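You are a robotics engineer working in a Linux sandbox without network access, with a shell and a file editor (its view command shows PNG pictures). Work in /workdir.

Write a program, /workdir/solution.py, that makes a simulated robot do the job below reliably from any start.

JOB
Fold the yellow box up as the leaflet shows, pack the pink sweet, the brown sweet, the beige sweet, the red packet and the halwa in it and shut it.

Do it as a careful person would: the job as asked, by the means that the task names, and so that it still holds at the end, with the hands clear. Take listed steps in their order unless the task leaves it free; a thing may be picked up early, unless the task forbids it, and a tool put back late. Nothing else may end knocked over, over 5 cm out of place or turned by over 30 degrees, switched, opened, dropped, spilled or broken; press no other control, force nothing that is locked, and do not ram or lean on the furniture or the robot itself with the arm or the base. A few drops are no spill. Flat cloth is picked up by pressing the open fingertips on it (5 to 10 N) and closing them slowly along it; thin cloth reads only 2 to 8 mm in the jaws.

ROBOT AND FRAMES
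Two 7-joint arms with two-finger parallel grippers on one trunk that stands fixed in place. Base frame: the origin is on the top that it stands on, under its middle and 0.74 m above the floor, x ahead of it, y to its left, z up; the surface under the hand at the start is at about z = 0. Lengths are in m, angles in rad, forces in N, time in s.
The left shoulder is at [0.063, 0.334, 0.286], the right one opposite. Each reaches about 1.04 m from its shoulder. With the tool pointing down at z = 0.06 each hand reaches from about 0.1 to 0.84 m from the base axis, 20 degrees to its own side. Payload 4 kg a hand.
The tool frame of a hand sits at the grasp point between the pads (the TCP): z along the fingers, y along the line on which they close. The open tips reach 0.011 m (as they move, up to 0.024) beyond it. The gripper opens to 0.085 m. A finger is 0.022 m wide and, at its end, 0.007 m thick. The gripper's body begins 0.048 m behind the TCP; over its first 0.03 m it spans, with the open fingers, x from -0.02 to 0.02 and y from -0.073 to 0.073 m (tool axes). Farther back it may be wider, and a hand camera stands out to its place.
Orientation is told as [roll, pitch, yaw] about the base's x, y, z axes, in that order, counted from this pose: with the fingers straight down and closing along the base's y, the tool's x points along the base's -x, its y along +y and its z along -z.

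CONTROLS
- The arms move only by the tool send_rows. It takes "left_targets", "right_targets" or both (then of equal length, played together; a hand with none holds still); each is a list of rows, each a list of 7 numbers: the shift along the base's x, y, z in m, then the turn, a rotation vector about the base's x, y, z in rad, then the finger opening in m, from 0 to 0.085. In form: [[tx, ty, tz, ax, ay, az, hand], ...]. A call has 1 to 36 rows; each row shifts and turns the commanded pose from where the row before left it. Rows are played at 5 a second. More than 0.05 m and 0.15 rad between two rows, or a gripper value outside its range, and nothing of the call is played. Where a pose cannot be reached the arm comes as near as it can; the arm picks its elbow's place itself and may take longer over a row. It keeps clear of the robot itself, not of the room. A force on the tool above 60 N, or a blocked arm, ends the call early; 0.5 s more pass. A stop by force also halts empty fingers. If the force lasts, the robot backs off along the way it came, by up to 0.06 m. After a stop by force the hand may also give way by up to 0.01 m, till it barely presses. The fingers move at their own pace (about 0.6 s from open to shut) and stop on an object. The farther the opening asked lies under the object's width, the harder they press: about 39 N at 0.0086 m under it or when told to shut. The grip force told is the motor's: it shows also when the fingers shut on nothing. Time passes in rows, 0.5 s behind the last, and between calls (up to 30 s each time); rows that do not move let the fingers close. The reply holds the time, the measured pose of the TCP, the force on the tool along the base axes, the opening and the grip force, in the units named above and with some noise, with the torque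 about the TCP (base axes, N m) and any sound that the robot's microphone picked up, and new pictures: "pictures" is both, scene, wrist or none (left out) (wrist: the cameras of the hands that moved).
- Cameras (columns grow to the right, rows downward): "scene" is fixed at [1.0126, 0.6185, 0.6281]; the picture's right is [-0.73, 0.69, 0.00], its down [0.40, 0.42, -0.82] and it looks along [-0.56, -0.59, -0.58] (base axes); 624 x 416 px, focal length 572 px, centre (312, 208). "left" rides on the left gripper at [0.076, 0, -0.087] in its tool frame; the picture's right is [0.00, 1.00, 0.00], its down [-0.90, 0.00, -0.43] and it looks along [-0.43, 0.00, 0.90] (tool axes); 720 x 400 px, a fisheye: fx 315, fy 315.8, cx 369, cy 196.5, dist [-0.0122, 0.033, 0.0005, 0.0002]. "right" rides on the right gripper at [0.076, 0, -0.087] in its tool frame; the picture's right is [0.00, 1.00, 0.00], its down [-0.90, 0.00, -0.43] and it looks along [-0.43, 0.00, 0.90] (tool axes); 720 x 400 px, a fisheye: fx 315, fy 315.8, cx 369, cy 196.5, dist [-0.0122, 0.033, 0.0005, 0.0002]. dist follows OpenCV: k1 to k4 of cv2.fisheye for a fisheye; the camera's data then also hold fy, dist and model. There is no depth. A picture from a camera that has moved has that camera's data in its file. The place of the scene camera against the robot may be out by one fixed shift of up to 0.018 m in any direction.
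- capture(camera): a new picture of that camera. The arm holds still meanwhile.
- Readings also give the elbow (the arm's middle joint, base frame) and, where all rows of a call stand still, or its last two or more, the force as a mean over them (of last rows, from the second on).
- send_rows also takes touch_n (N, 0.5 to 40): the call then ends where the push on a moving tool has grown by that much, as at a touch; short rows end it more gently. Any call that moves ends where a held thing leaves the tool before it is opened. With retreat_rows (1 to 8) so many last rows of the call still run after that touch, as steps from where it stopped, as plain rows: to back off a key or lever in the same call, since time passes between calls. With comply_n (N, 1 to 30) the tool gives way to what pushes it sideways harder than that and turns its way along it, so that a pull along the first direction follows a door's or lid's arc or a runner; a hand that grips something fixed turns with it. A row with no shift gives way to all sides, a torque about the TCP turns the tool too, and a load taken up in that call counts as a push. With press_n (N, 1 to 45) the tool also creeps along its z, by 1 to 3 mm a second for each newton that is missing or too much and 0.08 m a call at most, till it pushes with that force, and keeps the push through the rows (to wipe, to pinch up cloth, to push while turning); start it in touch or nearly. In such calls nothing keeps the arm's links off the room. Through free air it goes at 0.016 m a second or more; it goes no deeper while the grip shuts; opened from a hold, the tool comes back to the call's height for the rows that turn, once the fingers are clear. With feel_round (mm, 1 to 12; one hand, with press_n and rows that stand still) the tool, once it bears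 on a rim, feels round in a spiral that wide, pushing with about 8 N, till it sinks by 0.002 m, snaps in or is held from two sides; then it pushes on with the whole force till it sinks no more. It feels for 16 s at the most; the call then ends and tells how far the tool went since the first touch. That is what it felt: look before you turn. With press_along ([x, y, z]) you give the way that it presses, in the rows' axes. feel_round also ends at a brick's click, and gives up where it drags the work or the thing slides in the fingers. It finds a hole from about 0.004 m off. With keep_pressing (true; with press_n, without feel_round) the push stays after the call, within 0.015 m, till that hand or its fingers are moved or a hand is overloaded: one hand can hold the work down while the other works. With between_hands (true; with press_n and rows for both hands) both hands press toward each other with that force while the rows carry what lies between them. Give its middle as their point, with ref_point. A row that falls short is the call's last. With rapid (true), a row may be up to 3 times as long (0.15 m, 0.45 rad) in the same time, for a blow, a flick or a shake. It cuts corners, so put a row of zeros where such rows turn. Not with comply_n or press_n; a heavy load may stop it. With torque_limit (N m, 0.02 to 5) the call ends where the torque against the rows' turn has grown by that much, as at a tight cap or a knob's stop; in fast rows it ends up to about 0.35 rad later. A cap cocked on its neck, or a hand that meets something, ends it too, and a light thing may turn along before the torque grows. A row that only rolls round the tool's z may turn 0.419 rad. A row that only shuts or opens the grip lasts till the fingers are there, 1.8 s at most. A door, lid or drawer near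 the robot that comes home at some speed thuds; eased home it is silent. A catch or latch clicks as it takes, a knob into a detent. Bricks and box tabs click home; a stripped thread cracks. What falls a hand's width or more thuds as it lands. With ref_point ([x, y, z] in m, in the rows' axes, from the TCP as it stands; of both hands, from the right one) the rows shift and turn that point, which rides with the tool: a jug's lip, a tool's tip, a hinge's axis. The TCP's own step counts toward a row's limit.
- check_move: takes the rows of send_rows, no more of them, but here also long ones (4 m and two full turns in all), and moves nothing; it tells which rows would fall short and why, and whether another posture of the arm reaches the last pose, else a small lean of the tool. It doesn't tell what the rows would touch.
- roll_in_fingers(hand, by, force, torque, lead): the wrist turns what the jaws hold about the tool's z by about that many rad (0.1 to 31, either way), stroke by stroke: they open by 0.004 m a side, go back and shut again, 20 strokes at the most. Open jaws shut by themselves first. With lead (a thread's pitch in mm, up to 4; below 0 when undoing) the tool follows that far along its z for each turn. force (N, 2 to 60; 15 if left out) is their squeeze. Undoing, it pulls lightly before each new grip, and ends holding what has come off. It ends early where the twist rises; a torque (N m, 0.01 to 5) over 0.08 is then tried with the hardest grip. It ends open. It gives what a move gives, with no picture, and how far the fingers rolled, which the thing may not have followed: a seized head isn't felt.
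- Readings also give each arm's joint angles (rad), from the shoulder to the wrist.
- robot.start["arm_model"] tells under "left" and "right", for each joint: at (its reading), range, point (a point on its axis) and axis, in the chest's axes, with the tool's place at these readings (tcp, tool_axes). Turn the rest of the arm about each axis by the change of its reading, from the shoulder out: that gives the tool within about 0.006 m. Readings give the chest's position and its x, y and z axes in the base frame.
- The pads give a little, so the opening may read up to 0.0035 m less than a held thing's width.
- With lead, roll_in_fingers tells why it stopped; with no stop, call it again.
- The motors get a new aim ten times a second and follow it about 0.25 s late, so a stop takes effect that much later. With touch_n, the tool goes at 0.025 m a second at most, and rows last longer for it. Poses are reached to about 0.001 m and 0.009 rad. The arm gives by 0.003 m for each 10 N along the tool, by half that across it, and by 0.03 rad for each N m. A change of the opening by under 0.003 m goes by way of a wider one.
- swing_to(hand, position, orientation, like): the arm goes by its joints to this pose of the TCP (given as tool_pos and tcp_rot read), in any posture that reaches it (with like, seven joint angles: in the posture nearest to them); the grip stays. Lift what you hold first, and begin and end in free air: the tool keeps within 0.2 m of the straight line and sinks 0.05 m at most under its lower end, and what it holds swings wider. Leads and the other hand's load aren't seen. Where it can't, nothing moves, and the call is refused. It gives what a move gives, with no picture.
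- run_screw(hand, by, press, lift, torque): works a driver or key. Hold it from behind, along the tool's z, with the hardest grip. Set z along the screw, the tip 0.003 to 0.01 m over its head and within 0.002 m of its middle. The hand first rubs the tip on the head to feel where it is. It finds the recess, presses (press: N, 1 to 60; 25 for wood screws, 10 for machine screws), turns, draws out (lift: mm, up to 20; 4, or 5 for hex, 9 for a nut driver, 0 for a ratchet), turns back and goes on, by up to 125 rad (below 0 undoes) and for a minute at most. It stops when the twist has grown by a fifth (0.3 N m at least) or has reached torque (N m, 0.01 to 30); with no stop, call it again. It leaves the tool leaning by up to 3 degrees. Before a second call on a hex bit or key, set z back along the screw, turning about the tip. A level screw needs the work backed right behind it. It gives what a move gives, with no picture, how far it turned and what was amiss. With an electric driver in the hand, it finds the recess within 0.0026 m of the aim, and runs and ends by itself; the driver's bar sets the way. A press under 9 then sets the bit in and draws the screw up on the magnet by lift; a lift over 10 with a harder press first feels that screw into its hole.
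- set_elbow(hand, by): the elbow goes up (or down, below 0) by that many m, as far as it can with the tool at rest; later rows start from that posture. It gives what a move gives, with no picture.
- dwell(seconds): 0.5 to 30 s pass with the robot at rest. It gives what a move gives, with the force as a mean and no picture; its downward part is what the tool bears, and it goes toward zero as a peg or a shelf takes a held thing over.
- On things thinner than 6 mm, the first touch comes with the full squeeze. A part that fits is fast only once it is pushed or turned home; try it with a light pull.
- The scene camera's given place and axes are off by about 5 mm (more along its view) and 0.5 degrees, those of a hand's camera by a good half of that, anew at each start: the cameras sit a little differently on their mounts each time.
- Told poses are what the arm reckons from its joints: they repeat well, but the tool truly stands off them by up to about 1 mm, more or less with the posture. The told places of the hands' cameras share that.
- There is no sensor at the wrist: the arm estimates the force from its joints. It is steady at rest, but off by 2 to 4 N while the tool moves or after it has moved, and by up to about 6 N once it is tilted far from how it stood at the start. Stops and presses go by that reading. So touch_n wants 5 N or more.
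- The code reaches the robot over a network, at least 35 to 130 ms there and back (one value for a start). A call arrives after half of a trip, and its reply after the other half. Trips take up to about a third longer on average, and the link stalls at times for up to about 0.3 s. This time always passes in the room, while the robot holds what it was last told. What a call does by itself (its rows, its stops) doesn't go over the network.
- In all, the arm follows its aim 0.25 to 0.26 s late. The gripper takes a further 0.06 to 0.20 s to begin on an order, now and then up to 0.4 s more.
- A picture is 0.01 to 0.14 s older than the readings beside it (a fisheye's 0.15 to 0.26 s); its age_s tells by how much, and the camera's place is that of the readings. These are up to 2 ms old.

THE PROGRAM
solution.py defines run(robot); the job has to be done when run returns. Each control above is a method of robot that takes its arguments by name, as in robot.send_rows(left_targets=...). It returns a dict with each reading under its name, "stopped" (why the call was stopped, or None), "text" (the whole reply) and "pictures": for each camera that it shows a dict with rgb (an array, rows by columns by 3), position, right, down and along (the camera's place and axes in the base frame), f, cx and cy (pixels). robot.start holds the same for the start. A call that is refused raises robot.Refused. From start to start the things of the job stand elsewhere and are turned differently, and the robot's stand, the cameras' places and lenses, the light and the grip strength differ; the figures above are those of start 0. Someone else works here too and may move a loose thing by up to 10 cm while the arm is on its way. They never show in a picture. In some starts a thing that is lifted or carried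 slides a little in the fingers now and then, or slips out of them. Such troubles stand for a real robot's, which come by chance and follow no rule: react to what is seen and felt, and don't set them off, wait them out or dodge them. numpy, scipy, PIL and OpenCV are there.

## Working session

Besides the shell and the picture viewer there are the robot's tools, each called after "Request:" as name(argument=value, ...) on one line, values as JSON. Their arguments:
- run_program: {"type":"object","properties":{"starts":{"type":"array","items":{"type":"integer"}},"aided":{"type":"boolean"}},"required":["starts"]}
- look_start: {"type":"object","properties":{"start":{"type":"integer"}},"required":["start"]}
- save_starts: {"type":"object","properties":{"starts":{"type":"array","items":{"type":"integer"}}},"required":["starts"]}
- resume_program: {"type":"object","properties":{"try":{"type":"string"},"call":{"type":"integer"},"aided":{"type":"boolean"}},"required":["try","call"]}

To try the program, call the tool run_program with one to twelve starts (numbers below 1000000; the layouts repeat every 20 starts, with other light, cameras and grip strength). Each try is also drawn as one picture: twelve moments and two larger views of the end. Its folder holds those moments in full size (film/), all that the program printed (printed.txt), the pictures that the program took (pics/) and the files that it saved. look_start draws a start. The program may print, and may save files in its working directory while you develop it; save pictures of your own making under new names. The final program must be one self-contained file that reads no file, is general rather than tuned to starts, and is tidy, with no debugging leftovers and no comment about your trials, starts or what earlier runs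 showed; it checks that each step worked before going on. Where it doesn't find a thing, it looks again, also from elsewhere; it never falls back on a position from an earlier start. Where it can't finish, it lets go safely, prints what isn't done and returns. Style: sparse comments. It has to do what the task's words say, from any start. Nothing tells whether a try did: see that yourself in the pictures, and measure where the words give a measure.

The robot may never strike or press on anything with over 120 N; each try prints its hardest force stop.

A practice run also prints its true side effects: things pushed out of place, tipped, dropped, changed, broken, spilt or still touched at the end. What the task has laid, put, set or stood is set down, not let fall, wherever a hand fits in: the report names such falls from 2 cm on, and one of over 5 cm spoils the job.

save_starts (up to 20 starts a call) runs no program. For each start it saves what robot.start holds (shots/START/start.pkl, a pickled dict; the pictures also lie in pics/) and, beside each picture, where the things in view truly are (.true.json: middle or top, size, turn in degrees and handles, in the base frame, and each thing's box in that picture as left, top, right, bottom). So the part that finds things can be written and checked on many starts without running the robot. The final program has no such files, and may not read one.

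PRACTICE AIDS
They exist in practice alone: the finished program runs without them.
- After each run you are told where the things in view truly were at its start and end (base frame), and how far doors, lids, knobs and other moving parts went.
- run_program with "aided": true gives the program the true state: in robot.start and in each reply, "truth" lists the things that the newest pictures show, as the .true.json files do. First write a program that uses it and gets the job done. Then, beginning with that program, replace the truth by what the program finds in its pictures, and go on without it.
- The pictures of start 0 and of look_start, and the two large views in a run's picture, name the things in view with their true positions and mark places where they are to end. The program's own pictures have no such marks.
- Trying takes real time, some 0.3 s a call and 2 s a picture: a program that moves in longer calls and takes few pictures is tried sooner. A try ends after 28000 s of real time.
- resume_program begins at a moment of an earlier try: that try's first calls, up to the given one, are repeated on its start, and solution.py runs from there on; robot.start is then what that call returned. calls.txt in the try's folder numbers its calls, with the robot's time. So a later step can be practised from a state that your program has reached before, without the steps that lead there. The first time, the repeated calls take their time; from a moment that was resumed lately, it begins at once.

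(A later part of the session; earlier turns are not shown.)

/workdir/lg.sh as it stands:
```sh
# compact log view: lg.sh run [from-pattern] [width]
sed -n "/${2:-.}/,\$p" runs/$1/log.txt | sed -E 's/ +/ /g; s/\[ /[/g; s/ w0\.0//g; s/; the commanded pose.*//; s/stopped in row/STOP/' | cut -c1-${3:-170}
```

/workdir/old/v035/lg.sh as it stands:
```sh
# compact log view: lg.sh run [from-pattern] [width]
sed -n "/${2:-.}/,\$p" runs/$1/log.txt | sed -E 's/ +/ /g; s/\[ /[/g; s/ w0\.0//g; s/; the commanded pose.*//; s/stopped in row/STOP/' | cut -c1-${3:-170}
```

Request:
run_program(starts=[40,43,44,45,47,49], aided=true)

```text
start 40: the program ran to its end; ended at 447 s after 236 calls; force stops 1, the hardest at 60 N; side effects: none; picture: runs/040_start40/film.png
truly, at the start (base frame, m): yellow box middle [0.544, -0.019, 0.002], turned -167.0 degrees; sweet middle [0.582, 0.283, 0.014], turned -177.0 degrees; yellow box inside top [0.544, -0.021, 0.003], turned -167.0 degrees; sweet middle [0.487, 0.277, 0.014], turned -177.0 degrees; sweet middle [0.392, 0.272, 0.013], turned -177.0 degrees; red packet middle [0.436, 0.356, 0.014], turned -177.0 degrees; halwa middle [0.535, 0.362, 0.015], turned 93.0 degrees; yellow box right side middle [0.426, -0.046, 0.002], turned to 0.0 degrees (shut 90.0, open 0.0); yellow box right back ear middle [0.45, -0.148, 0.002], turned to 0.0 degrees (shut 90.0, open 0.0); yellow box right front ear middle [0.403, 0.059, 0.002], turned to -0.0 degrees (shut 90.0, open 0.0); yellow box back wall middle [0.567, -0.122, 0.002], turned to -0.0 degrees (shut 90.0, open 0.0); sweet box leaflet middle [0.224, -0.055, 0.133], turned 93.0 degrees; yellow box front wall middle [0.521, 0.084, 0.002], turned to -0.0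 degrees (shut 90.0, open 0.0); yellow box wall top middle [0.515, 0.111, 0.002], turned to -0.0 degrees (shut 90.0, open 0.0); yellow box inner wall middle [0.509, 0.137, 0.002], turned to 0.0 degrees (shut 90.0, open 0.0); sweet tray middle [0.488, 0.319, 0.005], turned 93.0 degrees
truly, at the end (base frame, m): yellow box middle [0.6, -0.07, 0.002], turned -167.0 degrees; sweet middle [0.582, 0.283, 0.014], turned -177.0 degrees; yellow box inside top [0.6, -0.071, 0.003], turned -167.0 degrees; sweet middle [0.487, 0.277, 0.014], turned -177.0 degrees; sweet middle [0.392, 0.272, 0.013], turned -177.0 degrees; red packet middle [0.436, 0.356, 0.014], turned -177.0 degrees; halwa middle [0.535, 0.362, 0.015], turned 93.0 degrees; yellow box left front ear middle [0.646, 0.029, 0.025], turned to 76.8 degrees (shut 90.0, open 0.0); yellow box right front ear middle [0.515, -0.004, 0.025], turned to 81.0 degrees (shut 90.0, open 0.0); yellow box left side middle [0.693, -0.048, 0.026], turned to 90.2 degrees (shut 90.0, open 0.0); yellow box front wall middle [0.575, 0.033, 0.002], turned to 0.0 degrees (shut 90.0, open 0.0); yellow box inner wall middle [0.564, 0.083, 0.014], turned to 26.4 degrees (shut 90.0, open 0.0); yellow box right lid wing middle [0.54, -0.299, 0.002], turned to 0.8 degrees (shut 90.0, open 0.0); yellow box wall top middle [0.569, 0.06, 0.002], turned to 2.9 degrees (shut 90.0, open 0.0); yellow box right side middle [0.506, -0.092, 0.026], turned to 91.3 degrees (shut 90.0, open 0.0); yellow box right back ear middle [0.551, -0.166, 0.025], turned to 81.2 degrees (shut 90.0, open 0.0)
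truly, parts that move: yellow box right side turns from 90 (shut) to 0 (open) degrees: 0 at the start, 0 to 156.6 on the way, 91.3 at the end; yellow box right back ear turns from 90 (shut) to 0 (open) degrees: 0 at the start, -64.8 to 143.3 on the way, 81.2 at the end; yellow box right front ear turns from 90 (shut) to 0 (open) degrees: -0 at the start, -64.8 to 144.6 on the way, 81 at the end; yellow box back wall turns from 90 (shut) to 0 (open) degrees: -0 at the start, -0.1 to 0.3 on the way, -0 at the end; yellow box front wall turns from 90 (shut) to 0 (open) degrees: -0 at the start, -0.7 to 2 on the way, 0 at the end; yellow box wall top turns from 90 (shut) to 0 (open) degrees: -0 at the start, -1.1 to 11 on the way, 2.9 at the end; yellow box inner wall turns from 90 (shut) to 0 (open) degrees: 0 at the start, -0.5 to 142.3 on the way, 26.4 at the end; yellow box right lid wing turns from 90 (shut) to 0 (open) degrees: 0 at the start, 0 to 1.2 on the way, 0.8 at the end
The front wall stands, but not both tabs were heard to click.
Stopped: the box cannot be slid to the tray. Not done: sliding the box to the tray, creasing the lid, raising the back wall, turning the flap in, packing, shutting the lid

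start 43: the program ran to its end; ended at 640 s after 327 calls; force stops 0; side effects: none; picture: runs/040_start43/film.png
truly, at the start (base frame, m): yellow box middle [0.54, -0.046, 0.002], turned 171.0 degrees; sweet middle [0.517, 0.307, 0.014], turned 154.0 degrees; yellow box inside top [0.54, -0.047, 0.003], turned 171.0 degrees; sweet middle [0.432, 0.348, 0.014], turned 154.0 degrees; sweet middle [0.347, 0.39, 0.013], turned 154.0 degrees; red packet middle [0.426, 0.443, 0.014], turned 154.0 degrees; halwa middle [0.516, 0.399, 0.015], turned 64.0 degrees; sweet box leaflet middle [0.196, -0.007, 0.133], turned 89.0 degrees; yellow box right side middle [0.421, -0.026, 0.002], turned to 0.0 degrees (shut 90.0, open 0.0); yellow box right front ear middle [0.439, 0.08, 0.002], turned to -0.0 degrees (shut 90.0, open 0.0); yellow box right back ear middle [0.404, -0.13, 0.002], turned to 0.0 degrees (shut 90.0, open 0.0); sweet tray middle [0.453, 0.385, 0.005], turned 64.0 degrees; yellow box front wall middle [0.558, 0.059, 0.002], turned to -0.0 degrees (shut 90.0, open 0.0); yellow box back wall middle [0.523, -0.15, 0.002], turned to -0.0 degrees (shut 90.0, open 0.0); yellow box wall top middle [0.562, 0.086, 0.002], turned to -0.0 degrees (shut 90.0, open 0.0); yellow box right lid wing middle [0.397, -0.234, 0.002], turned to 0.0 degrees (shut 90.0, open 0.0)
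truly, at the end (base frame, m): yellow box inside top [0.577, -0.046, 0.003], turned -180.0 degrees; yellow box wall top middle [0.577, 0.034, 0.05], turned to 79.2 degrees (shut 90.0, open 0.0); yellow box front wall middle [0.577, 0.038, 0.026], turned to 89.5 degrees (shut 90.0, open 0.0); yellow box inner wall middle [0.577, 0.03, 0.027], turned to 99.8 degrees (shut 90.0, open 0.0); yellow box lid flap middle [0.577, 0.026, 0.027], turned to 86.1 degrees (shut 90.0, open 0.0); yellow box lid middle [0.577, -0.051, 0.048], turned to 93.6 degrees (shut 90.0, open 0.0); yellow box back wall middle [0.578, -0.127, 0.026], turned to 87.5 degrees (shut 90.0, open 0.0); yellow box left back ear middle [0.648, -0.122, 0.026], turned to 89.4 degrees (shut 90.0, open 0.0); yellow box right side middle [0.481, -0.045, 0.026], turned to 89.4 degrees (shut 90.0, open 0.0); yellow box left lid wing middle [0.666, -0.048, 0.03], turned to 99.9 degrees (shut 90.0, open 0.0); yellow box left side middle [0.674, -0.043, 0.026], turned to 89.4 degrees (shut 90.0, open 0.0); sweet tray middle [0.453, 0.385, 0.005], turned 64.0 degrees; sweet box leaflet middle [0.196, -0.007, 0.133], turned 89.0 degrees
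truly, parts that move: yellow box right side turns from 90 (shut) to 0 (open) degrees: 0 at the start, 0 to 154.2 on the way, 89.4 at the end; yellow box right front ear turns from 90 (shut) to 0 (open) degrees: -0 at the start, -56.8 to 143.6 on the way, 89.6 at the end; yellow box right back ear turns from 90 (shut) to 0 (open) degrees: 0 at the start, -56.7 to 144 on the way, 89.4 at the end; yellow box front wall turns from 90 (shut) to 0 (open) degrees: -0 at the start, -0.3 to 90.7 on the way, 89.5 at the end; yellow box back wall turns from 90 (shut) to 0 (open) degrees: -0 at the start, -0.1 to 90.5 on the way, 87.5 at the end; yellow box wall top turns from 90 (shut) to 0 (open) degrees: -0 at the start, -0 to 84.2 on the way, 79.2 at the end; yellow box right lid wing turns from 90 (shut) to 0 (open) degrees: 0 at the start, 0 to 164.5 on the way, 96 at the end; yellow box lid turns from 90 (shut) to 0 (open) degrees: 0 at the start, -0.2 to 93.6 on the way, 93.6 at the end
The box is folded, packed and shut.

start 44: the program ran to its end; ended at 669 s after 337 calls; force stops 0; side effects: none; picture: runs/040_start44/film.png
truly, at the start (base frame, m): yellow box middle [0.536, -0.065, 0.002], turned -170.0 degrees; sweet middle [0.61, 0.363, 0.014], turned -126.0 degrees; yellow box inside top [0.536, -0.067, 0.003], turned -170.0 degrees; sweet middle [0.554, 0.286, 0.014], turned -126.0 degrees; sweet middle [0.499, 0.209, 0.013], turned -126.0 degrees; red packet middle [0.46, 0.296, 0.014], turned -126.0 degrees; halwa middle [0.519, 0.377, 0.015], turned 144.0 degrees; sweet box leaflet middle [0.217, -0.054, 0.133], turned 86.0 degrees; yellow box right front ear middle [0.398, 0.019, 0.002], turned to -0.0 degrees (shut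 90.0, open 0.0); yellow box right side middle [0.417, -0.087, 0.002], turned to 0.0 degrees (shut 90.0, open 0.0); yellow box front wall middle [0.517, 0.039, 0.002], turned to -0.0 degrees (shut 90.0, open 0.0); yellow box wall top middle [0.512, 0.066, 0.002], turned to -0.0 degrees (shut 90.0, open 0.0); yellow box inner wall middle [0.507, 0.092, 0.002], turned to 0.0 degrees (shut 90.0, open 0.0); yellow box right back ear middle [0.437, -0.19, 0.002], turned to 0.0 degrees (shut 90.0, open 0.0); sweet tray middle [0.522, 0.313, 0.005], turned 144.0 degrees; yellow box back wall middle [0.555, -0.169, 0.002], turned to -0.0 degrees (shut 90.0, open 0.0)
truly, at the end (base frame, m): yellow box inside top [0.579, -0.04, 0.003], turned 180.0 degrees; yellow box wall top middle [0.579, 0.041, 0.05], turned to 80.2 degrees (shut 90.0, open 0.0); yellow box front wall middle [0.579, 0.044, 0.026], turned to 89.5 degrees (shut 90.0, open 0.0); yellow box lid flap middle [0.579, 0.032, 0.028], turned to 86.6 degrees (shut 90.0, open 0.0); yellow box inner wall middle [0.579, 0.037, 0.027], turned to 98.8 degrees (shut 90.0, open 0.0); yellow box lid middle [0.579, -0.045, 0.049], turned to 93.1 degrees (shut 90.0, open 0.0); yellow box back wall middle [0.579, -0.121, 0.026], turned to 87.4 degrees (shut 90.0, open 0.0); yellow box left back ear middle [0.648, -0.116, 0.026], turned to 89.4 degrees (shut 90.0, open 0.0); yellow box right side middle [0.482, -0.038, 0.026], turned to 89.3 degrees (shut 90.0, open 0.0); yellow box left lid wing middle [0.668, -0.042, 0.031], turned to 98.2 degrees (shut 90.0, open 0.0); yellow box left side middle [0.675, -0.038, 0.026], turned to 89.3 degrees (shut 90.0, open 0.0); sweet tray middle [0.522, 0.313, 0.005], turned 144.0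 degrees; sweet box leaflet middle [0.217, -0.054, 0.133], turned 86.0 degrees
truly, parts that move: yellow box right front ear turns from 90 (shut) to 0 (open) degrees: -0 at the start, -62.4 to 143.8 on the way, 89.6 at the end; yellow box right side turns from 90 (shut) to 0 (open) degrees: 0 at the start, 0 to 155.9 on the way, 89.3 at the end; yellow box front wall turns from 90 (shut) to 0 (open) degrees: -0 at the start, -0.3 to 90.9 on the way, 89.5 at the end; yellow box wall top turns from 90 (shut) to 0 (open) degrees: -0 at the start, -2.1 to 85.9 on the way, 80.2 at the end; yellow box inner wall turns from 90 (shut) to 0 (open) degrees: 0 at the start, -0.4 to 143.7 on the way, 98.8 at the end; yellow box right back ear turns from 90 (shut) to 0 (open) degrees: 0 at the start, -62.4 to 141.3 on the way, 89.5 at the end; yellow box back wall turns from 90 (shut) to 0 (open) degrees: -0 at the start, -0.4 to 90.5 on the way, 87.4 at the end; yellow box lid turns from 90 (shut) to 0 (open) degrees: 0 at the start, -0.2 to 93.1 on the way, 93.1 at the end
The box is folded, packed and shut.

start 45: the program ran to its end; ended at 594 s after 298 calls; force stops 0; side effects: none; picture: runs/040_start45/film.png
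truly, at the start (base frame, m): yellow box middle [0.546, -0.129, 0.002], turned 171.0 degrees; sweet middle [0.453, 0.347, 0.014], turned -25.0 degrees; yellow box inside top [0.545, -0.13, 0.003], turned 171.0 degrees; sweet middle [0.539, 0.307, 0.014], turned -25.0 degrees; sweet middle [0.626, 0.268, 0.013], turned -25.0 degrees; red packet middle [0.548, 0.213, 0.014], turned -25.0 degrees; halwa middle [0.457, 0.255, 0.015], turned -115.0 degrees; sweet tray middle [0.519, 0.27, 0.005], turned -115.0 degrees; sweet box leaflet middle [0.285, -0.135, 0.133], turned 87.0 degrees; yellow box right side middle [0.427, -0.109, 0.002], turned to 0.0 degrees (shut 90.0, open 0.0); yellow box right front ear middle [0.444, -0.003, 0.002], turned to -0.0 degrees (shut 90.0, open 0.0); yellow box front wall middle [0.563, -0.024, 0.002], turned to -0.0 degrees (shut 90.0, open 0.0); yellow box right back ear middle [0.41, -0.213, 0.002], turned to 0.0 degrees (shut 90.0, open 0.0); yellow box wall top middle [0.567, 0.003, 0.002], turned to -0.0 degrees (shut 90.0, open 0.0); yellow box inner wall middle [0.571, 0.029, 0.002], turned to 0.0 degrees (shut 90.0, open 0.0); yellow box back wall middle [0.528, -0.233, 0.002], turned to -0.0 degrees (shut 90.0, open 0.0)
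truly, at the end (base frame, m): yellow box inside top [0.581, -0.043, 0.003], turned 180.0 degrees; yellow box wall top middle [0.581, 0.037, 0.05], turned to 79.3 degrees (shut 90.0, open 0.0); yellow box front wall middle [0.581, 0.04, 0.026], turned to 89.5 degrees (shut 90.0, open 0.0); yellow box inner wall middle [0.581, 0.033, 0.027], turned to 99.7 degrees (shut 90.0, open 0.0); yellow box lid flap middle [0.581, 0.029, 0.028], turned to 86.5 degrees (shut 90.0, open 0.0); yellow box back wall middle [0.581, -0.124, 0.026], turned to 87.4 degrees (shut 90.0, open 0.0); yellow box lid middle [0.581, -0.049, 0.049], turned to 93.2 degrees (shut 90.0, open 0.0); yellow box left back ear middle [0.651, -0.12, 0.026], turned to 89.5 degrees (shut 90.0, open 0.0); yellow box right side middle [0.484, -0.041, 0.026], turned to 89.3 degrees (shut 90.0, open 0.0); yellow box left lid wing middle [0.67, -0.046, 0.03], turned to 97.4 degrees (shut 90.0, open 0.0); yellow box left side middle [0.678, -0.042, 0.026], turned to 89.3 degrees (shut 90.0, open 0.0); sweet tray middle [0.519, 0.27, 0.005], turned -115.0 degrees; sweet box leaflet middle [0.285, -0.135, 0.133], turned 87.0 degrees
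truly, parts that move: yellow box right side turns from 90 (shut) to 0 (open) degrees: 0 at the start, 0 to 154.3 on the way, 89.3 at the end; yellow box right front ear turns from 90 (shut) to 0 (open) degrees: -0 at the start, -57.4 to 145.4 on the way, 89.6 at the end; yellow box front wall turns from 90 (shut) to 0 (open) degrees: -0 at the start, -0.3 to 91.3 on the way, 89.5 at the end; yellow box right back ear turns from 90 (shut) to 0 (open) degrees: 0 at the start, -57.4 to 145.3 on the way, 89.5 at the end; yellow box wall top turns from 90 (shut) to 0 (open) degrees: -0 at the start, -0 to 85.6 on the way, 79.3 at the end; yellow box inner wall turns from 90 (shut) to 0 (open) degrees: 0 at the start, 0 to 143.2 on the way, 99.7 at the end; yellow box back wall turns from 90 (shut) to 0 (open) degrees: -0 at the start, -0.4 to 88.5 on the way, 87.4 at the end; yellow box lid turns from 90 (shut) to 0 (open) degrees: 0 at the start, -0.2 to 93.2 on the way, 93.2 at the end
The box is folded, packed and shut.

start 47: the program ran to its end; ended at 508 s after 277 calls; force stops 1, the hardest at 62 N; side effects: none; picture: runs/040_start47/film.png
truly, at the start (base frame, m): yellow box middle [0.607, -0.142, 0.002], turned -172.0 degrees; sweet middle [0.489, 0.341, 0.014], turned -10.0 degrees; yellow box inside top [0.607, -0.144, 0.003], turned -172.0 degrees; sweet middle [0.582, 0.325, 0.014], turned -10.0 degrees; sweet middle [0.676, 0.308, 0.013], turned -10.0 degrees; red packet middle [0.614, 0.236, 0.014], turned -10.0 degrees; halwa middle [0.516, 0.253, 0.015], turned -100.0 degrees; sweet box leaflet middle [0.27, -0.172, 0.133], turned 101.0 degrees; yellow box right side middle [0.487, -0.158, 0.002], turned to 0.0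 degrees (shut 90.0, open 0.0); sweet tray middle [0.572, 0.284, 0.005], turned -100.0 degrees; yellow box right front ear middle [0.473, -0.052, 0.002], turned to -0.0 degrees (shut 90.0, open 0.0); yellow box right back ear middle [0.502, -0.262, 0.002], turned to 0.0 degrees (shut 90.0, open 0.0); yellow box front wall middle [0.593, -0.037, 0.002], turned to -0.0 degrees (shut 90.0, open 0.0); yellow box wall top middle [0.589, -0.01, 0.002], turned to -0.0 degrees (shut 90.0, open 0.0); yellow box inner wall middle [0.586, 0.016, 0.002], turned to -0.0 degrees (shut 90.0, open 0.0); yellow box back wall middle [0.621, -0.247, 0.002], turned to -0.0 degrees (shut 90.0, open 0.0)
truly, at the end (base frame, m): yellow box middle [0.576, -0.121, 0.002], turned -178.0 degrees; sweet middle [0.489, 0.341, 0.014], turned -10.0 degrees; yellow box inside top [0.576, -0.123, 0.003], turned -178.0 degrees; sweet middle [0.582, 0.325, 0.014], turned -10.0 degrees; sweet middle [0.676, 0.308, 0.013], turned -10.0 degrees; red packet middle [0.614, 0.236, 0.014], turned -10.0 degrees; halwa middle [0.516, 0.253, 0.015], turned -100.0 degrees; yellow box right front ear middle [0.506, -0.039, 0.026], turned to 77.8 degrees (shut 90.0, open 0.0); yellow box right back ear middle [0.508, -0.205, 0.026], turned to 81.9 degrees (shut 90.0, open 0.0); yellow box left front ear middle [0.641, -0.035, 0.025], turned to 78.4 degrees (shut 90.0, open 0.0); yellow box right side middle [0.479, -0.124, 0.026], turned to 89.8 degrees (shut 90.0, open 0.0); yellow box inner wall middle [0.572, 0.013, 0.026], turned to 85.4 degrees (shut 90.0, open 0.0); yellow box right lid wing middle [0.471, -0.334, 0.002], turned to 0.1 degrees (shut 90.0, open 0.0); yellow box left side middle [0.672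, -0.119, 0.026], turned to 91.1 degrees (shut 90.0, open 0.0); yellow box front wall middle [0.573, -0.016, 0.002], turned to 0.0 degrees (shut 90.0, open 0.0); yellow box wall top middle [0.572, 0.012, 0.002], turned to 8.8 degrees (shut 90.0, open 0.0)
truly, parts that move: yellow box right side turns from 90 (shut) to 0 (open) degrees: 0 at the start, 0 to 153.5 on the way, 89.8 at the end; yellow box right front ear turns from 90 (shut) to 0 (open) degrees: -0 at the start, -54.3 to 139.8 on the way, 77.8 at the end; yellow box right back ear turns from 90 (shut) to 0 (open) degrees: 0 at the start, -54.3 to 144 on the way, 81.9 at the end; yellow box front wall turns from 90 (shut) to 0 (open) degrees: -0 at the start, -0.3 to 3.3 on the way, 0 at the end; yellow box wall top turns from 90 (shut) to 0 (open) degrees: -0 at the start, -0.7 to 13.9 on the way, 8.8 at the end; yellow box inner wall turns from 90 (shut) to 0 (open) degrees: -0 at the start, -0.3 to 142.9 on the way, 85.4 at the end; yellow box back wall turns from 90 (shut) to 0 (open) degrees: -0 at the start, -0 to 0.2 on the way, -0 at the end; yellow box right lid wing turns from 90 (shut) to 0 (open) degrees: 0 at the start, 0 to 0.1 on the way, 0.1 at the end
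Stopped: the tabs do not click home. Not done: rolling the front wall, sliding the box to the tray, creasing the lid, raising the back wall, turning the flap in, packing, shutting the lid

start 49: the program ran to its end; ended at 640 s after 307 calls; force stops 0; side effects: none; picture: runs/040_start49/film.png
truly, at the start (base frame, m): yellow box middle [0.543, -0.017, 0.002], turned -147.0 degrees; sweet middle [0.426, 0.342, 0.014], turned 73.0 degrees; yellow box inside top [0.544, -0.018, 0.003], turned -147.0 degrees; sweet middle [0.453, 0.432, 0.014], turned 73.0 degrees; sweet middle [0.481, 0.523, 0.013], turned 73.0 degrees; red packet middle [0.546, 0.453, 0.014], turned 73.0 degrees; halwa middle [0.516, 0.358, 0.015], turned -17.0 degrees; sweet tray middle [0.493, 0.417, 0.005], turned -17.0 degrees; sweet box leaflet middle [0.221, 0.001, 0.133], turned 84.0 degrees; yellow box right front ear middle [0.383, 0.006, 0.002], turned to -0.0 degrees (shut 90.0, open 0.0); yellow box inner wall middle [0.455, 0.117, 0.002], turned to -0.0 degrees (shut 90.0, open 0.0); yellow box wall top middle [0.47, 0.094, 0.002], turned to -0.0 degrees (shut 90.0, open 0.0); yellow box front wall middle [0.485, 0.071, 0.002], turned to -0.0 degrees (shut 90.0, open 0.0); yellow box right side middle [0.442, -0.083, 0.002], turned to -0.0 degrees (shut 90.0, open 0.0); yellow box left front ear middle [0.584, 0.139, 0.002], turned to -0.0 degrees (shut 90.0, open 0.0); yellow box right back ear middle [0.5, -0.171, 0.002], turned to 0.0 degrees (shut 90.0, open 0.0)
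truly, at the end (base frame, m): yellow box inside top [0.579, -0.048, 0.003], turned -180.0 degrees; yellow box wall top middle [0.578, 0.032, 0.05], turned to 80.8 degrees (shut 90.0, open 0.0); yellow box front wall middle [0.578, 0.036, 0.026], turned to 89.5 degrees (shut 90.0, open 0.0); yellow box inner wall middle [0.578, 0.029, 0.027], turned to 98.2 degrees (shut 90.0, open 0.0); yellow box lid flap middle [0.578, 0.024, 0.027], turned to 86.1 degrees (shut 90.0, open 0.0); yellow box lid middle [0.579, -0.053, 0.048], turned to 93.7 degrees (shut 90.0, open 0.0); yellow box back wall middle [0.579, -0.129, 0.026], turned to 87.5 degrees (shut 90.0, open 0.0); yellow box left back ear middle [0.649, -0.124, 0.026], turned to 89.4 degrees (shut 90.0, open 0.0); yellow box right side middle [0.482, -0.047, 0.026], turned to 89.4 degrees (shut 90.0, open 0.0); yellow box left lid wing middle [0.667, -0.05, 0.03], turned to 100.4 degrees (shut 90.0, open 0.0); yellow box left side middle [0.676, -0.045, 0.026], turned to 89.4 degrees (shut 90.0, open 0.0); sweet box leaflet middle [0.221, 0.001, 0.133], turned 84.0 degrees; sweet tray middle [0.493, 0.417, 0.005], turned -17.0 degrees
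truly, parts that move: yellow box right front ear turns from 90 (shut) to 0 (open) degrees: -0 at the start, -59.1 to 141.2 on the way, 89.6 at the end; yellow box inner wall turns from 90 (shut) to 0 (open) degrees: -0 at the start, -0.4 to 143.1 on the way, 98.2 at the end; yellow box wall top turns from 90 (shut) to 0 (open) degrees: -0 at the start, -0 to 86 on the way, 80.8 at the end; yellow box front wall turns from 90 (shut) to 0 (open) degrees: -0 at the start, -0.3 to 91.5 on the way, 89.5 at the end; yellow box right side turns from 90 (shut) to 0 (open) degrees: -0 at the start, -0 to 154.9 on the way, 89.4 at the end; yellow box left front ear turns from 90 (shut) to 0 (open) degrees: -0 at the start, -68 to 140.4 on the way, 89.6 at the end; yellow box right back ear turns from 90 (shut) to 0 (open) degrees: 0 at the start, -59.1 to 142.6 on the way, 89.5 at the end; yellow box right lid wing turns from 90 (shut) to 0 (open) degrees: 0 at the start, 0 to 162.1 on the way, 94.7 at the end
The box is folded, packed and shut.
```

```bash
cd /workdir && for s in 40 47; do echo "=== $s"; sh lg.sh 040_start$s 'crease_inner' 150 | grep -v ' inspect ' | sed -n '1,46p'; done
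```

```text
=== 40
 167.4 crease_inner_wall l[48 241 109] e1 F[-1 -2 -1] 
 171.4 hold r[-20 123 4] e23 F[1 -7 38] 
# pinned (579 -142 1 t0) fs=92 ffe=83 ns=92 nfe=83
 174.8 prise l[13 193 0] e13 F[0 16 6] 
 178.2 prise l[14 179 33] e12 F[0 16 7] 
 179.5 prise l[12 202 2] e1 F[-1 0 0] 
# prised (579 -142 1 t0) iw=13
 184.1 crease_inner_wall l[59 153 39] e5 F[-1 6 1] 
# over (579 -142 1 t0) wt=7 iw=78
 191.3 crease_inner_wall l[58 213 23] e1 F[0 -1 -1] 
 follow None 0.95
# LOOK10 (579 -142 1) err (2.7 2.0 0.9) iw=46/43
 197.1 hold r[5 -19 8] e25 F[0 -10 40] 
 199.1 raise_front l[49 208 2] e2 F[-1 1 0] 
 204.2 fold_over l[50 116 21] e1 F[0 3 2] 
# over (579 -142 1 t0) wt=9 iw=142
 212.0 fold_over l[50 165 75] e1 F[0 0 1] 
 follow None 0.96
# LOOK11 (579 -142 1) err (0.7 -1.4 0.6) wt=0/9 iw=84/83
 215.5 prise l[-1 153 47] e51 F[-1 1 3] r[5 -19 9] e26 F[0 -2 3] stops so far: 1, the hardest at 60 N | STOP 7 (left hand): the force on the tool pass
 219.1 prise l[-4 117 38] e1 F[-1 2 -1] stops so far: 1, the hardest at 60 N
 220.7 prise l[0 131 46] e47 F[-1 -1 3] r[5 -18 9] e1 F[1 0 3] stops so far: 2, the hardest at 60 N | STOP 3 (left hand): the arm was blocked
# prised (579 -122 1 t0) wt=6 iw=96
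 224.8 raise_front l[0 67 44] e2 F[-1 0 -1] stops so far: 2, the hardest at 60 N
# over (579 -122 1 t0) iw=85
 231.8 raise_front l[-1 140 30] e2 F[-1 -2 -1] stops so far: 2, the hardest at 60 N
 follow None 0.95
# LOOK12 (579 -121 1) err (-2.0 -2.8 -0.4) fw=3/-0 iw=68/85
 241.4 prise l[-1 134 2] e5 F[0 5 7] stops so far: 2, the hardest at 60 N
 244.8 prise l[-5 117 36] e2 F[0 1 -2] stops so far: 2, the hardest at 60 N
 246.0 prise l[-1 155 3] e2 F[1 1 1] stops so far: 2, the hardest at 60 N
# prised (582 -140 0 t0) wt=-0 iw=0
 250.6 raise_front l[-7 106 45] e1 F[0 1 0] stops so far: 2, the hardest at 60 N
# over (582 -140 0 t0) wt=3 iw=26
 257.5 raise_front l[-7 179 32] e1 F[0 1 -1] stops so far: 2, the hardest at 60 N
 follow None 0.78
# LOOK13 (582 -140 0) err (-1.0 -1.6 0.5) fw=99/-0 iw=86/26
 264.7 hold r[-1 -20 8] e24 F[0 -7 39] stops so far: 2, the hardest at 60 N
 265.4 roll_front r[-1 -20 8] e24 F[1 -7 37] stops so far: 2, the hardest at 60 N
 267.8 roll_front l[38 94 40] e2 F[-1 0 1] w76.0 stops so far: 2, the hardest at 60 N
 270.7 roll_front l[38 50 54] e0 F[-1 0 0] w76.3 stops so far: 2, the hardest at 60 N
# rolled (582 -140 0 t0) fs=89 ffe=91
 272.8 roll_front l[38 56 42] e1 F[0 -1 0] w53.6 stops so far: 2, the hardest at 60 N
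# rolled (582 -140 0 t0) 
 273.8 roll_front l[38 58 35] e2 F[-1 0 0] w46.4 stops so far: 2, the hardest at 60 N
# rolled (582 -140 0 t0) 
=== 47
 175.1 crease_inner_wall l[50 243 110] e1 F[2 1 -1] 
 179.2 hold r[-20 124 4] e23 F[-3 -10 37] 
# pinned (579 -153 1 t0) fs=92 ffe=81 ns=90 nfe=80
 182.6 prise l[15 193 0] e11 F[1 13 3] 
 185.9 prise l[15 179 33] e10 F[0 13 3] 
 187.8 prise l[16 205 4] e2 F[2 1 -2] 
# prised (579 -153 1 t0) iw=14
 192.5 crease_inner_wall l[63 155 42] e5 F[2 7 0] 
# over (579 -153 1 t0) wt=6 iw=77
 199.7 crease_inner_wall l[60 216 24] e1 F[1 0 -1] 
 follow None 0.96
# LOOK10 (579 -152 1) err (1.4 -1.1 0.6) iw=44/43
 206.3 hold r[2 -22 8] e25 F[-1 -5 39] 
 209.0 raise_front l[49 203 4] e1 F[0 0 -1] 
 214.2 fold_over l[48 112 22] e2 F[0 4 -1] 
# over (579 -153 1 t0) fw=2 wt=9 iw=143
 222.5 fold_over l[48 162 74] e3 F[0 1 -1] 
 follow None 0.93
# LOOK11 (579 -152 1) err (0.6 -1.7 0.6) wt=0/9 iw=85/83
 228.3 prise l[-1 147 8] e16 F[-7 25 19] 
 231.7 prise l[-5 117 38] e1 F[2 3 0] 
 233.1 prise l[-1 140 46] e44 F[-1 2 3] r[2 -22 9] e26 F[-1 3 5] stops so far: 1, the hardest at 62 N | STOP 3 (left hand): the force on the tool pass
# prised (579 -152 1 t0) fw=-0 wt=-0 iw=85
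 237.9 raise_front l[0 87 45] e1 F[0 0 -2] stops so far: 1, the hardest at 62 N
# over (581 -119 1 t0) wt=8
 244.9 raise_front l[-4 128 31] e1 F[0 0 -2] stops so far: 1, the hardest at 62 N
 follow None 0.78
# LOOK12 (581 -119 1) err (0.8 -3.2 0.2) fw=92/0 wt=0/8 iw=91/75
 252.0 hold r[0 -22 8] e24 F[-4 -6 43] stops so far: 1, the hardest at 62 N
 252.8 roll_front r[0 -22 8] e24 F[-1 -5 39] stops so far: 1, the hardest at 62 N
 254.9 roll_front l[40 92 42] e1 F[1 4 2] w77.5 stops so far: 1, the hardest at 62 N
 257.9 roll_front l[39 47 54] e1 F[1 2 1] w75.6 stops so far: 1, the hardest at 62 N
# rolled (581 -119 1 t0) iw=110 fs=88 ffe=94
 259.1 roll_front l[40 54 44] e1 F[1 2 3] w53.9 stops so far: 1, the hardest at 62 N
# rolled (581 -119 1 t0) iw=104
 260.3 roll_front l[39 53 35] e1 F[1 1 -2] w45.9 stops so far: 1, the hardest at 62 N
# rolled (581 -119 1 t0) iw=86
 262.1 roll_front l[40 58 28] e1 F[1 1 -2] w36.9 stops so far: 1, the hardest at 62 N
# rolled (581 -119 1 t0) 
 263.1 roll_front l[41 65 23] e0 F[0 2 -2] w26.7 stops so far: 1, the hardest at 62 N
# rolled (581 -119 1 t0) fs=87 ffe=91
 264.9 roll_front l[40 70 19] e1 F[2 1 -1] w17.7 stops so far: 1, the hardest at 62 N
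# rolled (581 -119 1 t0) 
 266.1 latch_front l[40 75 20] e0 F[1 1 -2] w7.7 stops so far: 1, the hardest at 62 N
# squeezed (581 -119 1 t0) 
 268.7 latch_front r[-73 -25 83] e3 F[0 -1 -1] stops so far: 1, the hardest at 62 N
```

```bash
cd /workdir && for s in 43 44 45 49; do echo "== $s"; grep -E 'LOOK|follow' runs/040_start$s/log.txt | sed -E 's/ +/ /g; s/\([0-9 -]*\) err //' | tr '\n' ' ' | sed -E 's/ follow /f:/g; s/# LOOK/| L/g; s/None //g; s/ n?f?be=[0-9-]+\/[0-9-]+//g' | cut -c1-1700; echo; grep -E 'stopped|out of reach|HEARD' runs/040_start$s/log.txt | sed -E 's/ +/ /g; s/; the commanded pose.*//' | cut -c1-150;  done; sh lg.sh 040_start44 'back up' 130 | sed -n '1,24p'
```

```text
== 43
f:0.25 0.97 | L1 (2.9 -25.1 -0.5)  f:1.0 | L2 (-0.4 -1.6 -0.3)  f:0.99 | L3 (-2.5 -1.9 0.2)  f:1.0 | L5 (-3.9 0.4 -1.0) fs=91/91 ffe=-33/-34 f:0.98 | L6 (0.7 0.9 -0.2) ns=91/89 nfe=-29/-28 f:0.95 | L7 (-1.0 -0.2 -0.2) fs=84/83 ns=85/84 f:0.95 | L8 (-0.4 -0.1 -1.1) fs=85/84 ffe=82/82 ns=84/84 nfe=82/82 f:0.94 | L9 (-0.1 0.2 -0.7) fs=93/92 ns=91/90 f:0.97 | L10 (0.0 -0.9 -0.9) iw=43/43 f:0.96 | L11 (-0.8 0.5 -0.7) wt=0/9 iw=86/85 f:0.99 | L12 (-0.7 1.1 -0.9) fw=51/51 iw=87/85 f:0.98 | L13 (-0.7 1.4 -0.1)  f:0.98 | L14 (-0.7 0.8 -0.5)  f:0.98 | L15 (1.2 -0.5 -0.3)  f:0.98 | L16 (-0.6 -0.9 -0.0) flap=60/58 f:0.93 | L17 (0.9 -0.5 -0.9) fw=102/101 f:0.83 | L18 (2.4 0.6 -0.4) nw=98/97 f:0.96 | L19 (-0.7 1.1 -0.6) bw=40/42 lid=48/47 f:0.98 | L20 (-0.5 0.0 -0.5) bw=89/89 lid=67/67 f:0.96 | L21 (-0.3 1.5 -0.4) bw=47/50 lid=52/48 f:0.86 | L25 (3.0 1.9 -0.4)  f:0.97 | L30 (2.9 -0.6 -0.6)  f:0.96 | L38 (1.1 0.2 -0.5) lid=52/44 f:0.85 | L43 (1.7 -3.1 -0.5)  f:1.0 | L50 (1.3 -0.4 0.1) lid=52/44 f:0.99 | L55 (0.1 -2.5 -0.5) lid=52/44 f:0.94 | L58 (1.2 -2.0 -0.4) lid=52/44 f:0.99 | L60 (-1.3 0.8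 -0.5) bw=91/90 lid=66/66 f:0.99 | L61 (-1.4 0.3 -0.3) bw=88/88 lid=107/94 flap=58/86 

 253.0 roll_front l[38 63 38] e5 F[1 0 0] w46.8 r[ 0 -19 8] e24 F[ 0 -7 33] w0.0 stopped in row 2 (left hand): the held thing left the tool
 494.7 put_in l[ 0 -39 18] e7 F[0 2 1] w40.0 r[ -2 -186 26] e3 F[2 0 0] w0.0 stopped in row 13 (left hand): the force on the tool changed by as much a
 501.9 grasp l[ 0 -37 20] e7 F[1 0 0] w47.7 r[ -2 -186 26] e2 F[ 2 1 -1] w0.0 stopped in row 5 (left hand): the force on the tool changed by as much a
 509.7 grasp l[ 2 -40 19] e6 F[1 0 0] w47.7 r[ -2 -186 26] e2 F[ 2 0 -2] w0.0 stopped in row 5 (left hand): the force on the tool changed by as much a
== 44
f:0.25 0.99 | L1 (0.6 2.5 0.8)  f:0.99 | L2 (0.9 -2.5 0.5)  f:0.99 | L3 (-0.3 -0.7 -0.3)  f:0.99 | L5 (-0.6 -2.2 -0.3) fs=92/92 ffe=-35/-37 f:0.97 | L6 (0.5 -1.5 -0.1) ns=92/91 nfe=-33/-32 f:0.93 | L7 (-0.9 -0.4 -0.2) fs=85/85 ns=86/85 f:0.93 | L8 (-0.3 -0.7 -0.2) fs=85/84 ffe=84/84 ns=83/84 nfe=83/82 f:0.92 | L9 (-0.2 -0.2 -0.1) fs=93/92 ns=92/91 f:0.92 | L10 (3.0 1.8 0.9) iw=46/44 f:0.94 | L11 (3.2 -1.2 0.8) wt=0/9 iw=85/84 f:0.97 | L12 (-0.5 -1.2 0.6) fw=52/51 iw=84/84 f:0.95 | L13 (0.1 -0.5 0.6) fw=51/52 wt=0/-0 iw=85/84 f:0.98 | L14 (-0.4 -1.0 -0.3)  f:0.97 | L15 (-0.1 -0.6 0.4)  f:0.98 | L16 (-1.9 -1.9 0.6)  f:0.97 | L17 (-1.6 -2.2 0.5) flap=59/57 f:0.89 | L18 (-0.8 -1.7 0.1) fw=101/100 f:0.8 | L19 (-0.3 -2.7 0.4) nw=97/95 f:0.95 | L20 (-1.4 -0.4 0.5) bw=39/40 lid=42/41 f:0.97 | L21 (-0.8 -1.4 0.4) bw=90/89 lid=66/67 f:0.91 | L22 (-0.9 -2.1 0.5) bw=48/48 lid=43/43 f:0.85 | L26 (0.9 -2.6 0.5)  f:0.94 | L34 (1.8 0.3 0.7)  f:0.82 | L45 (3.4 -1.2 0.3)  f:0.99 | L52 (2.8 -2.8 0.7)  f:0.95 | L57 (2.5 -1.4 0.5)  f:0.89 | L60 (1.8 -0.5 0.5)  f:0.97 | L62 (-1.1 -0.7 0.7) bw=88/88 lid=67/68 f:1.0 | L63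 (-0.2 0.8 0.1) bw=87/87 lid=105/93 flap=59/87 

 252.3 roll_front l[40 65 37] e8 F[-1 0 0] w46.8 r[ 5 -18 8] e24 F[ 0 -6 36] w0.0 stopped in row 2 (left hand): the held thing left the tool
 253.8 roll_front l[40 68 31] e7 F[-2 3 0] w49.9 r[ 5 -18 8] e24 F[ 0 -6 37] w0.0 stopped in row 3 (left hand): the held thing left the tool
 279.6 roll_front l[40 61 43] e5 F[0 4 1] w53.2 r[ -1 -20 8] e24 F[ 0 -6 36] w0.0 stopped in row 3 (left hand): the held thing left the tool
 281.4 roll_front l[39 62 39] e5 F[0 1 0] w48.0 r[ -2 -20 8] e24 F[ 0 -6 35] w0.0 stopped in row 2 (left hand): the held thing left the tool
 654.8 shut l[-2 49 58] e108 F[0 2 1] w0.0 r[ -4 -80 51] e104 F[-1 -1 0] w0.0 stopped in row 3 (left hand): the held thing left the tool
== 45
f:0.25 0.99 | L1 (3.1 1.1 -0.8)  f:0.99 | L2 (0.5 2.0 -0.5)  f:0.96 | L3 (-0.2 4.0 -0.2)  f:0.99 | L5 (-1.6 0.3 0.5) fs=91/91 ffe=-33/-33 f:0.98 | L6 (-1.5 -0.0 0.6) ns=91/90 nfe=-30/-28 f:0.96 | L7 (-1.6 0.4 0.7) fs=85/84 ns=84/83 f:0.94 | L8 (-1.3 1.3 0.6) fs=85/84 ffe=82/81 ns=82/83 nfe=91/84 f:0.94 | L9 (0.1 4.4 -0.1) fs=92/91 ns=91/90 nfe=91/84 f:0.93 | L10 (2.5 -1.3 1.3) iw=45/44 nfe=91/84 f:0.94 | L11 (0.6 -1.3 1.0) iw=84/83 nfe=90/84 f:0.99 | L12 (-1.0 0.8 0.4) fw=52/51 iw=84/84 nfe=90/84 f:0.98 | L13 (-2.9 -1.6 0.9)  f:0.96 | L14 (-1.6 0.5 0.7)  f:0.97 | L15 (-2.7 -1.0 0.8)  f:0.97 | L16 (-1.6 -2.1 0.5) flap=61/58 f:0.86 | L17 (-3.4 -1.3 0.2) fw=101/99 f:0.79 | L18 (-2.3 -0.4 0.4) nw=95/95 f:0.94 | L19 (-0.4 1.0 0.5) bw=41/40 lid=45/46 f:0.98 | L20 (-1.4 0.2 0.0) bw=88/87 lid=69/69 f:0.91 | L21 (0.5 -0.2 0.7) bw=47/48 lid=49/48 f:0.86 | L25 (0.7 -1.3 1.1)  f:0.93 | L30 (-0.4 -1.4 0.3)  f:0.87 | L35 (1.1 -0.8 0.4)  f:0.97 | L40 (0.8 -0.5 0.8)  f:0.97 | L45 (0.7 -0.1 0.9)  f:0.87 | L48 (-0.1 -0.8 0.3)  f:0.98 | L50 (-0.5 1.7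 0.5) bw=86/86 lid=70/71 f:1.0 | L51 (-0.4 0.3 0.5) bw=87/87 lid=108/93 flap=59/86 

 244.1 roll_front l[38 63 38] e5 F[0 4 0] w45.9 r[ 3 -20 8] e24 F[ 1 -6 37] w0.0 stopped in row 2 (left hand): the held thing left the tool
 580.4 shut l[-1 52 58] e107 F[ 0 1 -1] w0.0 r[ -2 -75 55] e107 F[-1 0 -2] w0.0 stopped in row 3 (left hand): the held thing left the tool
== 49
f:0.25 0.96 | L1 (-13.1 -21.8 0.1)  f:0.88 | L2 (4.4 -2.5 0.0)  f:0.89 | L3 (3.0 -3.0 -0.0)  f:0.89 | L4 (2.3 -2.5 0.4)  f:0.98 | L6 (-1.2 0.3 -0.3) fs=91/91 ffe=-31/-32 f:0.98 | L7 (-1.5 -1.2 -0.1) ns=91/90 nfe=-30/-30 f:0.97 | L8 (-2.5 0.1 0.1) fs=82/82 ns=85/84 f:0.9 | L9 (-0.5 0.4 -0.1) fs=81/81 ffe=82/81 ns=82/83 nfe=83/82 f:0.93 | L10 (-0.2 0.2 -0.0) fs=92/91 ns=91/91 f:0.95 | L11 (0.4 -0.2 -0.1) iw=44/44 f:0.93 | L12 (-0.3 0.6 -0.2) wt=0/9 iw=85/83 f:0.98 | L13 (-0.8 0.8 -0.4) fw=51/51 iw=85/83 f:0.97 | L14 (-1.6 0.0 -0.4)  f:0.96 | L15 (-1.1 0.8 0.0)  f:0.97 | L16 (-2.3 -1.6 0.3)  f:0.97 | L17 (-2.1 -2.0 0.1) flap=59/57 f:0.91 | L18 (-2.2 -0.4 -0.5) fw=103/102 f:0.82 | L19 (-2.2 -0.7 -0.1) nw=96/96 f:0.9 | L20 (-2.1 0.4 0.1) bw=41/41 lid=46/46 f:0.98 | L21 (-0.4 0.9 0.5) bw=90/90 lid=66/66 f:0.9 | L22 (-0.5 -0.6 0.4) bw=51/50 lid=48/48 f:0.87 | L26 (0.3 0.2 0.3)  f:0.92 | L33 (0.4 1.1 0.1)  f:0.92 | L38 (-0.9 1.8 0.1)  f:0.99 | L43 (0.4 1.1 0.3)  f:0.92 | L48 (-0.8 0.9 0.1)  f:0.86 | L51 (-0.5 0.4 0.2)  f:0.99 | L53 (-0.3 0.5 0.5) bw=90/90 lid=66/66 f:0.99 | L54 (-0.2 0.3 0.6) bw=87/88 lid=106/94 flap=59/86 

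 262.1 roll_front l[40 63 43] e5 F[-1 7 -1] w57.2 r[ 4 -19 8] e26 F[-1 -7 37] w0.0 stopped in row 3 (left hand): the held thing left the tool
 263.7 roll_front l[41 62 38] e4 F[-1 3 1] w46.0 r[ 4 -20 8] e26 F[ 0 -7 36] w0.0 stopped in row 2 (left hand): the held thing left the tool
 626.2 shut l[-2 47 54] e112 F[2 0 3] w0.0 r[ -2 -75 55] e109 F[ 0 -1 0] w0.0 stopped in row 2 (left hand): the held thing left the tool
# back up (579 -54 0 t0) bw=79 lid=59 flap=56
 451.8 lever_back r[0 -180 27] e2 F[0 0 0] 
 455.8 inspect l[-9 59 199] e2 F[-1 1 0] 
 follow None 0.95
# LOOK20 (579 -54 0) err (-1.4 -0.4 0.5) bw=39/40 lid=42/41
 461.3 hold_front l[-1 86 47] e15 F[-2 7 22] 
 462.6 lean_back r[-1 -136 38] e2 F[0 0 0] 
 466.2 lean_back r[-2 -75 57] e3 F[0 -2 2] 
 467.6 lean_back r[-2 -74 54] e15 F[2 -2 19] 
# firm (579 -54 0 t0) bw=89 lid=66 fbe=90 nbe=90
 469.8 lean_back l[-1 137 68] e2 F[-1 0 2] 
 473.4 inspect l[-10 129 168] e3 F[0 2 2] 
 follow None 0.97
# LOOK21 (579 -54 0) err (-0.8 -1.4 0.4) bw=90/89 lid=66/67 nbe=83/90
 475.7 bend_flap l[-2 57 115] e1 F[-1 2 1] w51.6 
 477.5 bend_flap l[-2 50 94] e1 F[-3 4 0] w33.1 
# square (579 -54 0 t0) bw=85 lid=73 flap=86
 482.1 turn_flap_in l[-3 140 170] e2 F[-1 1 2] 
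 485.8 turn_flap_in r[-1 -181 27] e2 F[0 0 0] 
 487.4 inspect l[-12 78 200] e1 F[0 0 0] 
 follow None 0.91
# LOOK22 (579 -41 0) err (-0.9 -2.1 0.5) bw=48/48 lid=43/43
 492.7 travel l[-99 341 269] e1 F[0 1 0] w85.2 
# spot pink sweet span 0.25 0.93/0.60 at 610 362 4 err 0.8 0.6 1 true (610 363 14 y-126 t0)
```

```bash
cd /workdir && for r in 036_start21 036_start22 036_start28 036_start33 036_start37 040_start43 040_start44 040_start45 040_start49; do echo "$r: $(grep -E 'prise l|prised' runs/$r/log.txt | sed -E 's/ +/ /g; s/\[ /[/g; s/ w0.0//; s/^ [0-9.]+ prise//; s/\([^)]*\)//' | sed -n '5,8p' | tr '\n' ' ')"; done; python3 t_rep.py runs/040_start47/obs012.pkl runs/040_start40/obs013.pkl
```

```text
036_start21:  l[3 149 0] e16 F[-2 19 5]   l[3 126 43] e11 F[0 11 10]   l[2 155 4] e1 F[0 0 0]  # prised  fw=24 wt=2 iw=86 fs=88 
036_start22:  l[2 150 0] e14 F[-1 16 6]   l[1 128 40] e8 F[0 8 5]   l[2 159 4] e1 F[-1 -1 1]  # prised  fw=23 wt=1 iw=84 fs=85 ns=86 
036_start28:  l[1 149 0] e16 F[-1 18 7]   l[-3 121 37] e3 F[0 3 3]   l[1 155 4] e1 F[1 -1 0]  # prised  fw=27 wt=2 iw=84 fs=86 
036_start33:  l[-1 148 0] e14 F[-1 17 6]   l[-4 123 37] e5 F[-1 6 2]   l[-1 157 4] e1 F[0 -1 0]  # prised  fw=24 wt=1 iw=83 fs=86 ns=88 
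036_start37:  l[3 147 0] e15 F[-3 19 5]   l[3 126 44] e11 F[-2 13 10]   l[3 154 4] e1 F[-2 0 1]  # prised  fw=22 wt=1 iw=84 fs=87 ns=88 
040_start43:  l[17 203 3] e1 F[0 0 2]  # prised  iw=14  l[0 149 1] e14 F[1 19 8]   l[0 129 41] e10 F[3 13 8]  
040_start44:  l[15 203 3] e0 F[0 0 2]  # prised  iw=15  l[2 148 0] e16 F[-3 20 4]   l[-1 121 38] e4 F[-1 6 2]  
040_start45:  l[15 206 4] e1 F[1 0 -1]  # prised  iw=13  l[-3 149 0] e15 F[-3 21 5]   l[-5 122 39] e4 F[1 7 3]  
040_start49:  l[15 201 5] e2 F[0 0 0]  # prised  iw=16  l[0 149 0] e14 F[-1 20 6]   l[-3 121 39] e2 F[1 5 3]  
runs/040_start47/obs012.pkl True [33.34  0.78] [ 0.8 -3.2  0.2] fw=92/0 wt=0/8 iw=91/75
runs/040_start40/obs013.pkl True [24.41  0.78] [-1.  -1.6  0.5] fw=99/-0 iw=86/26
```

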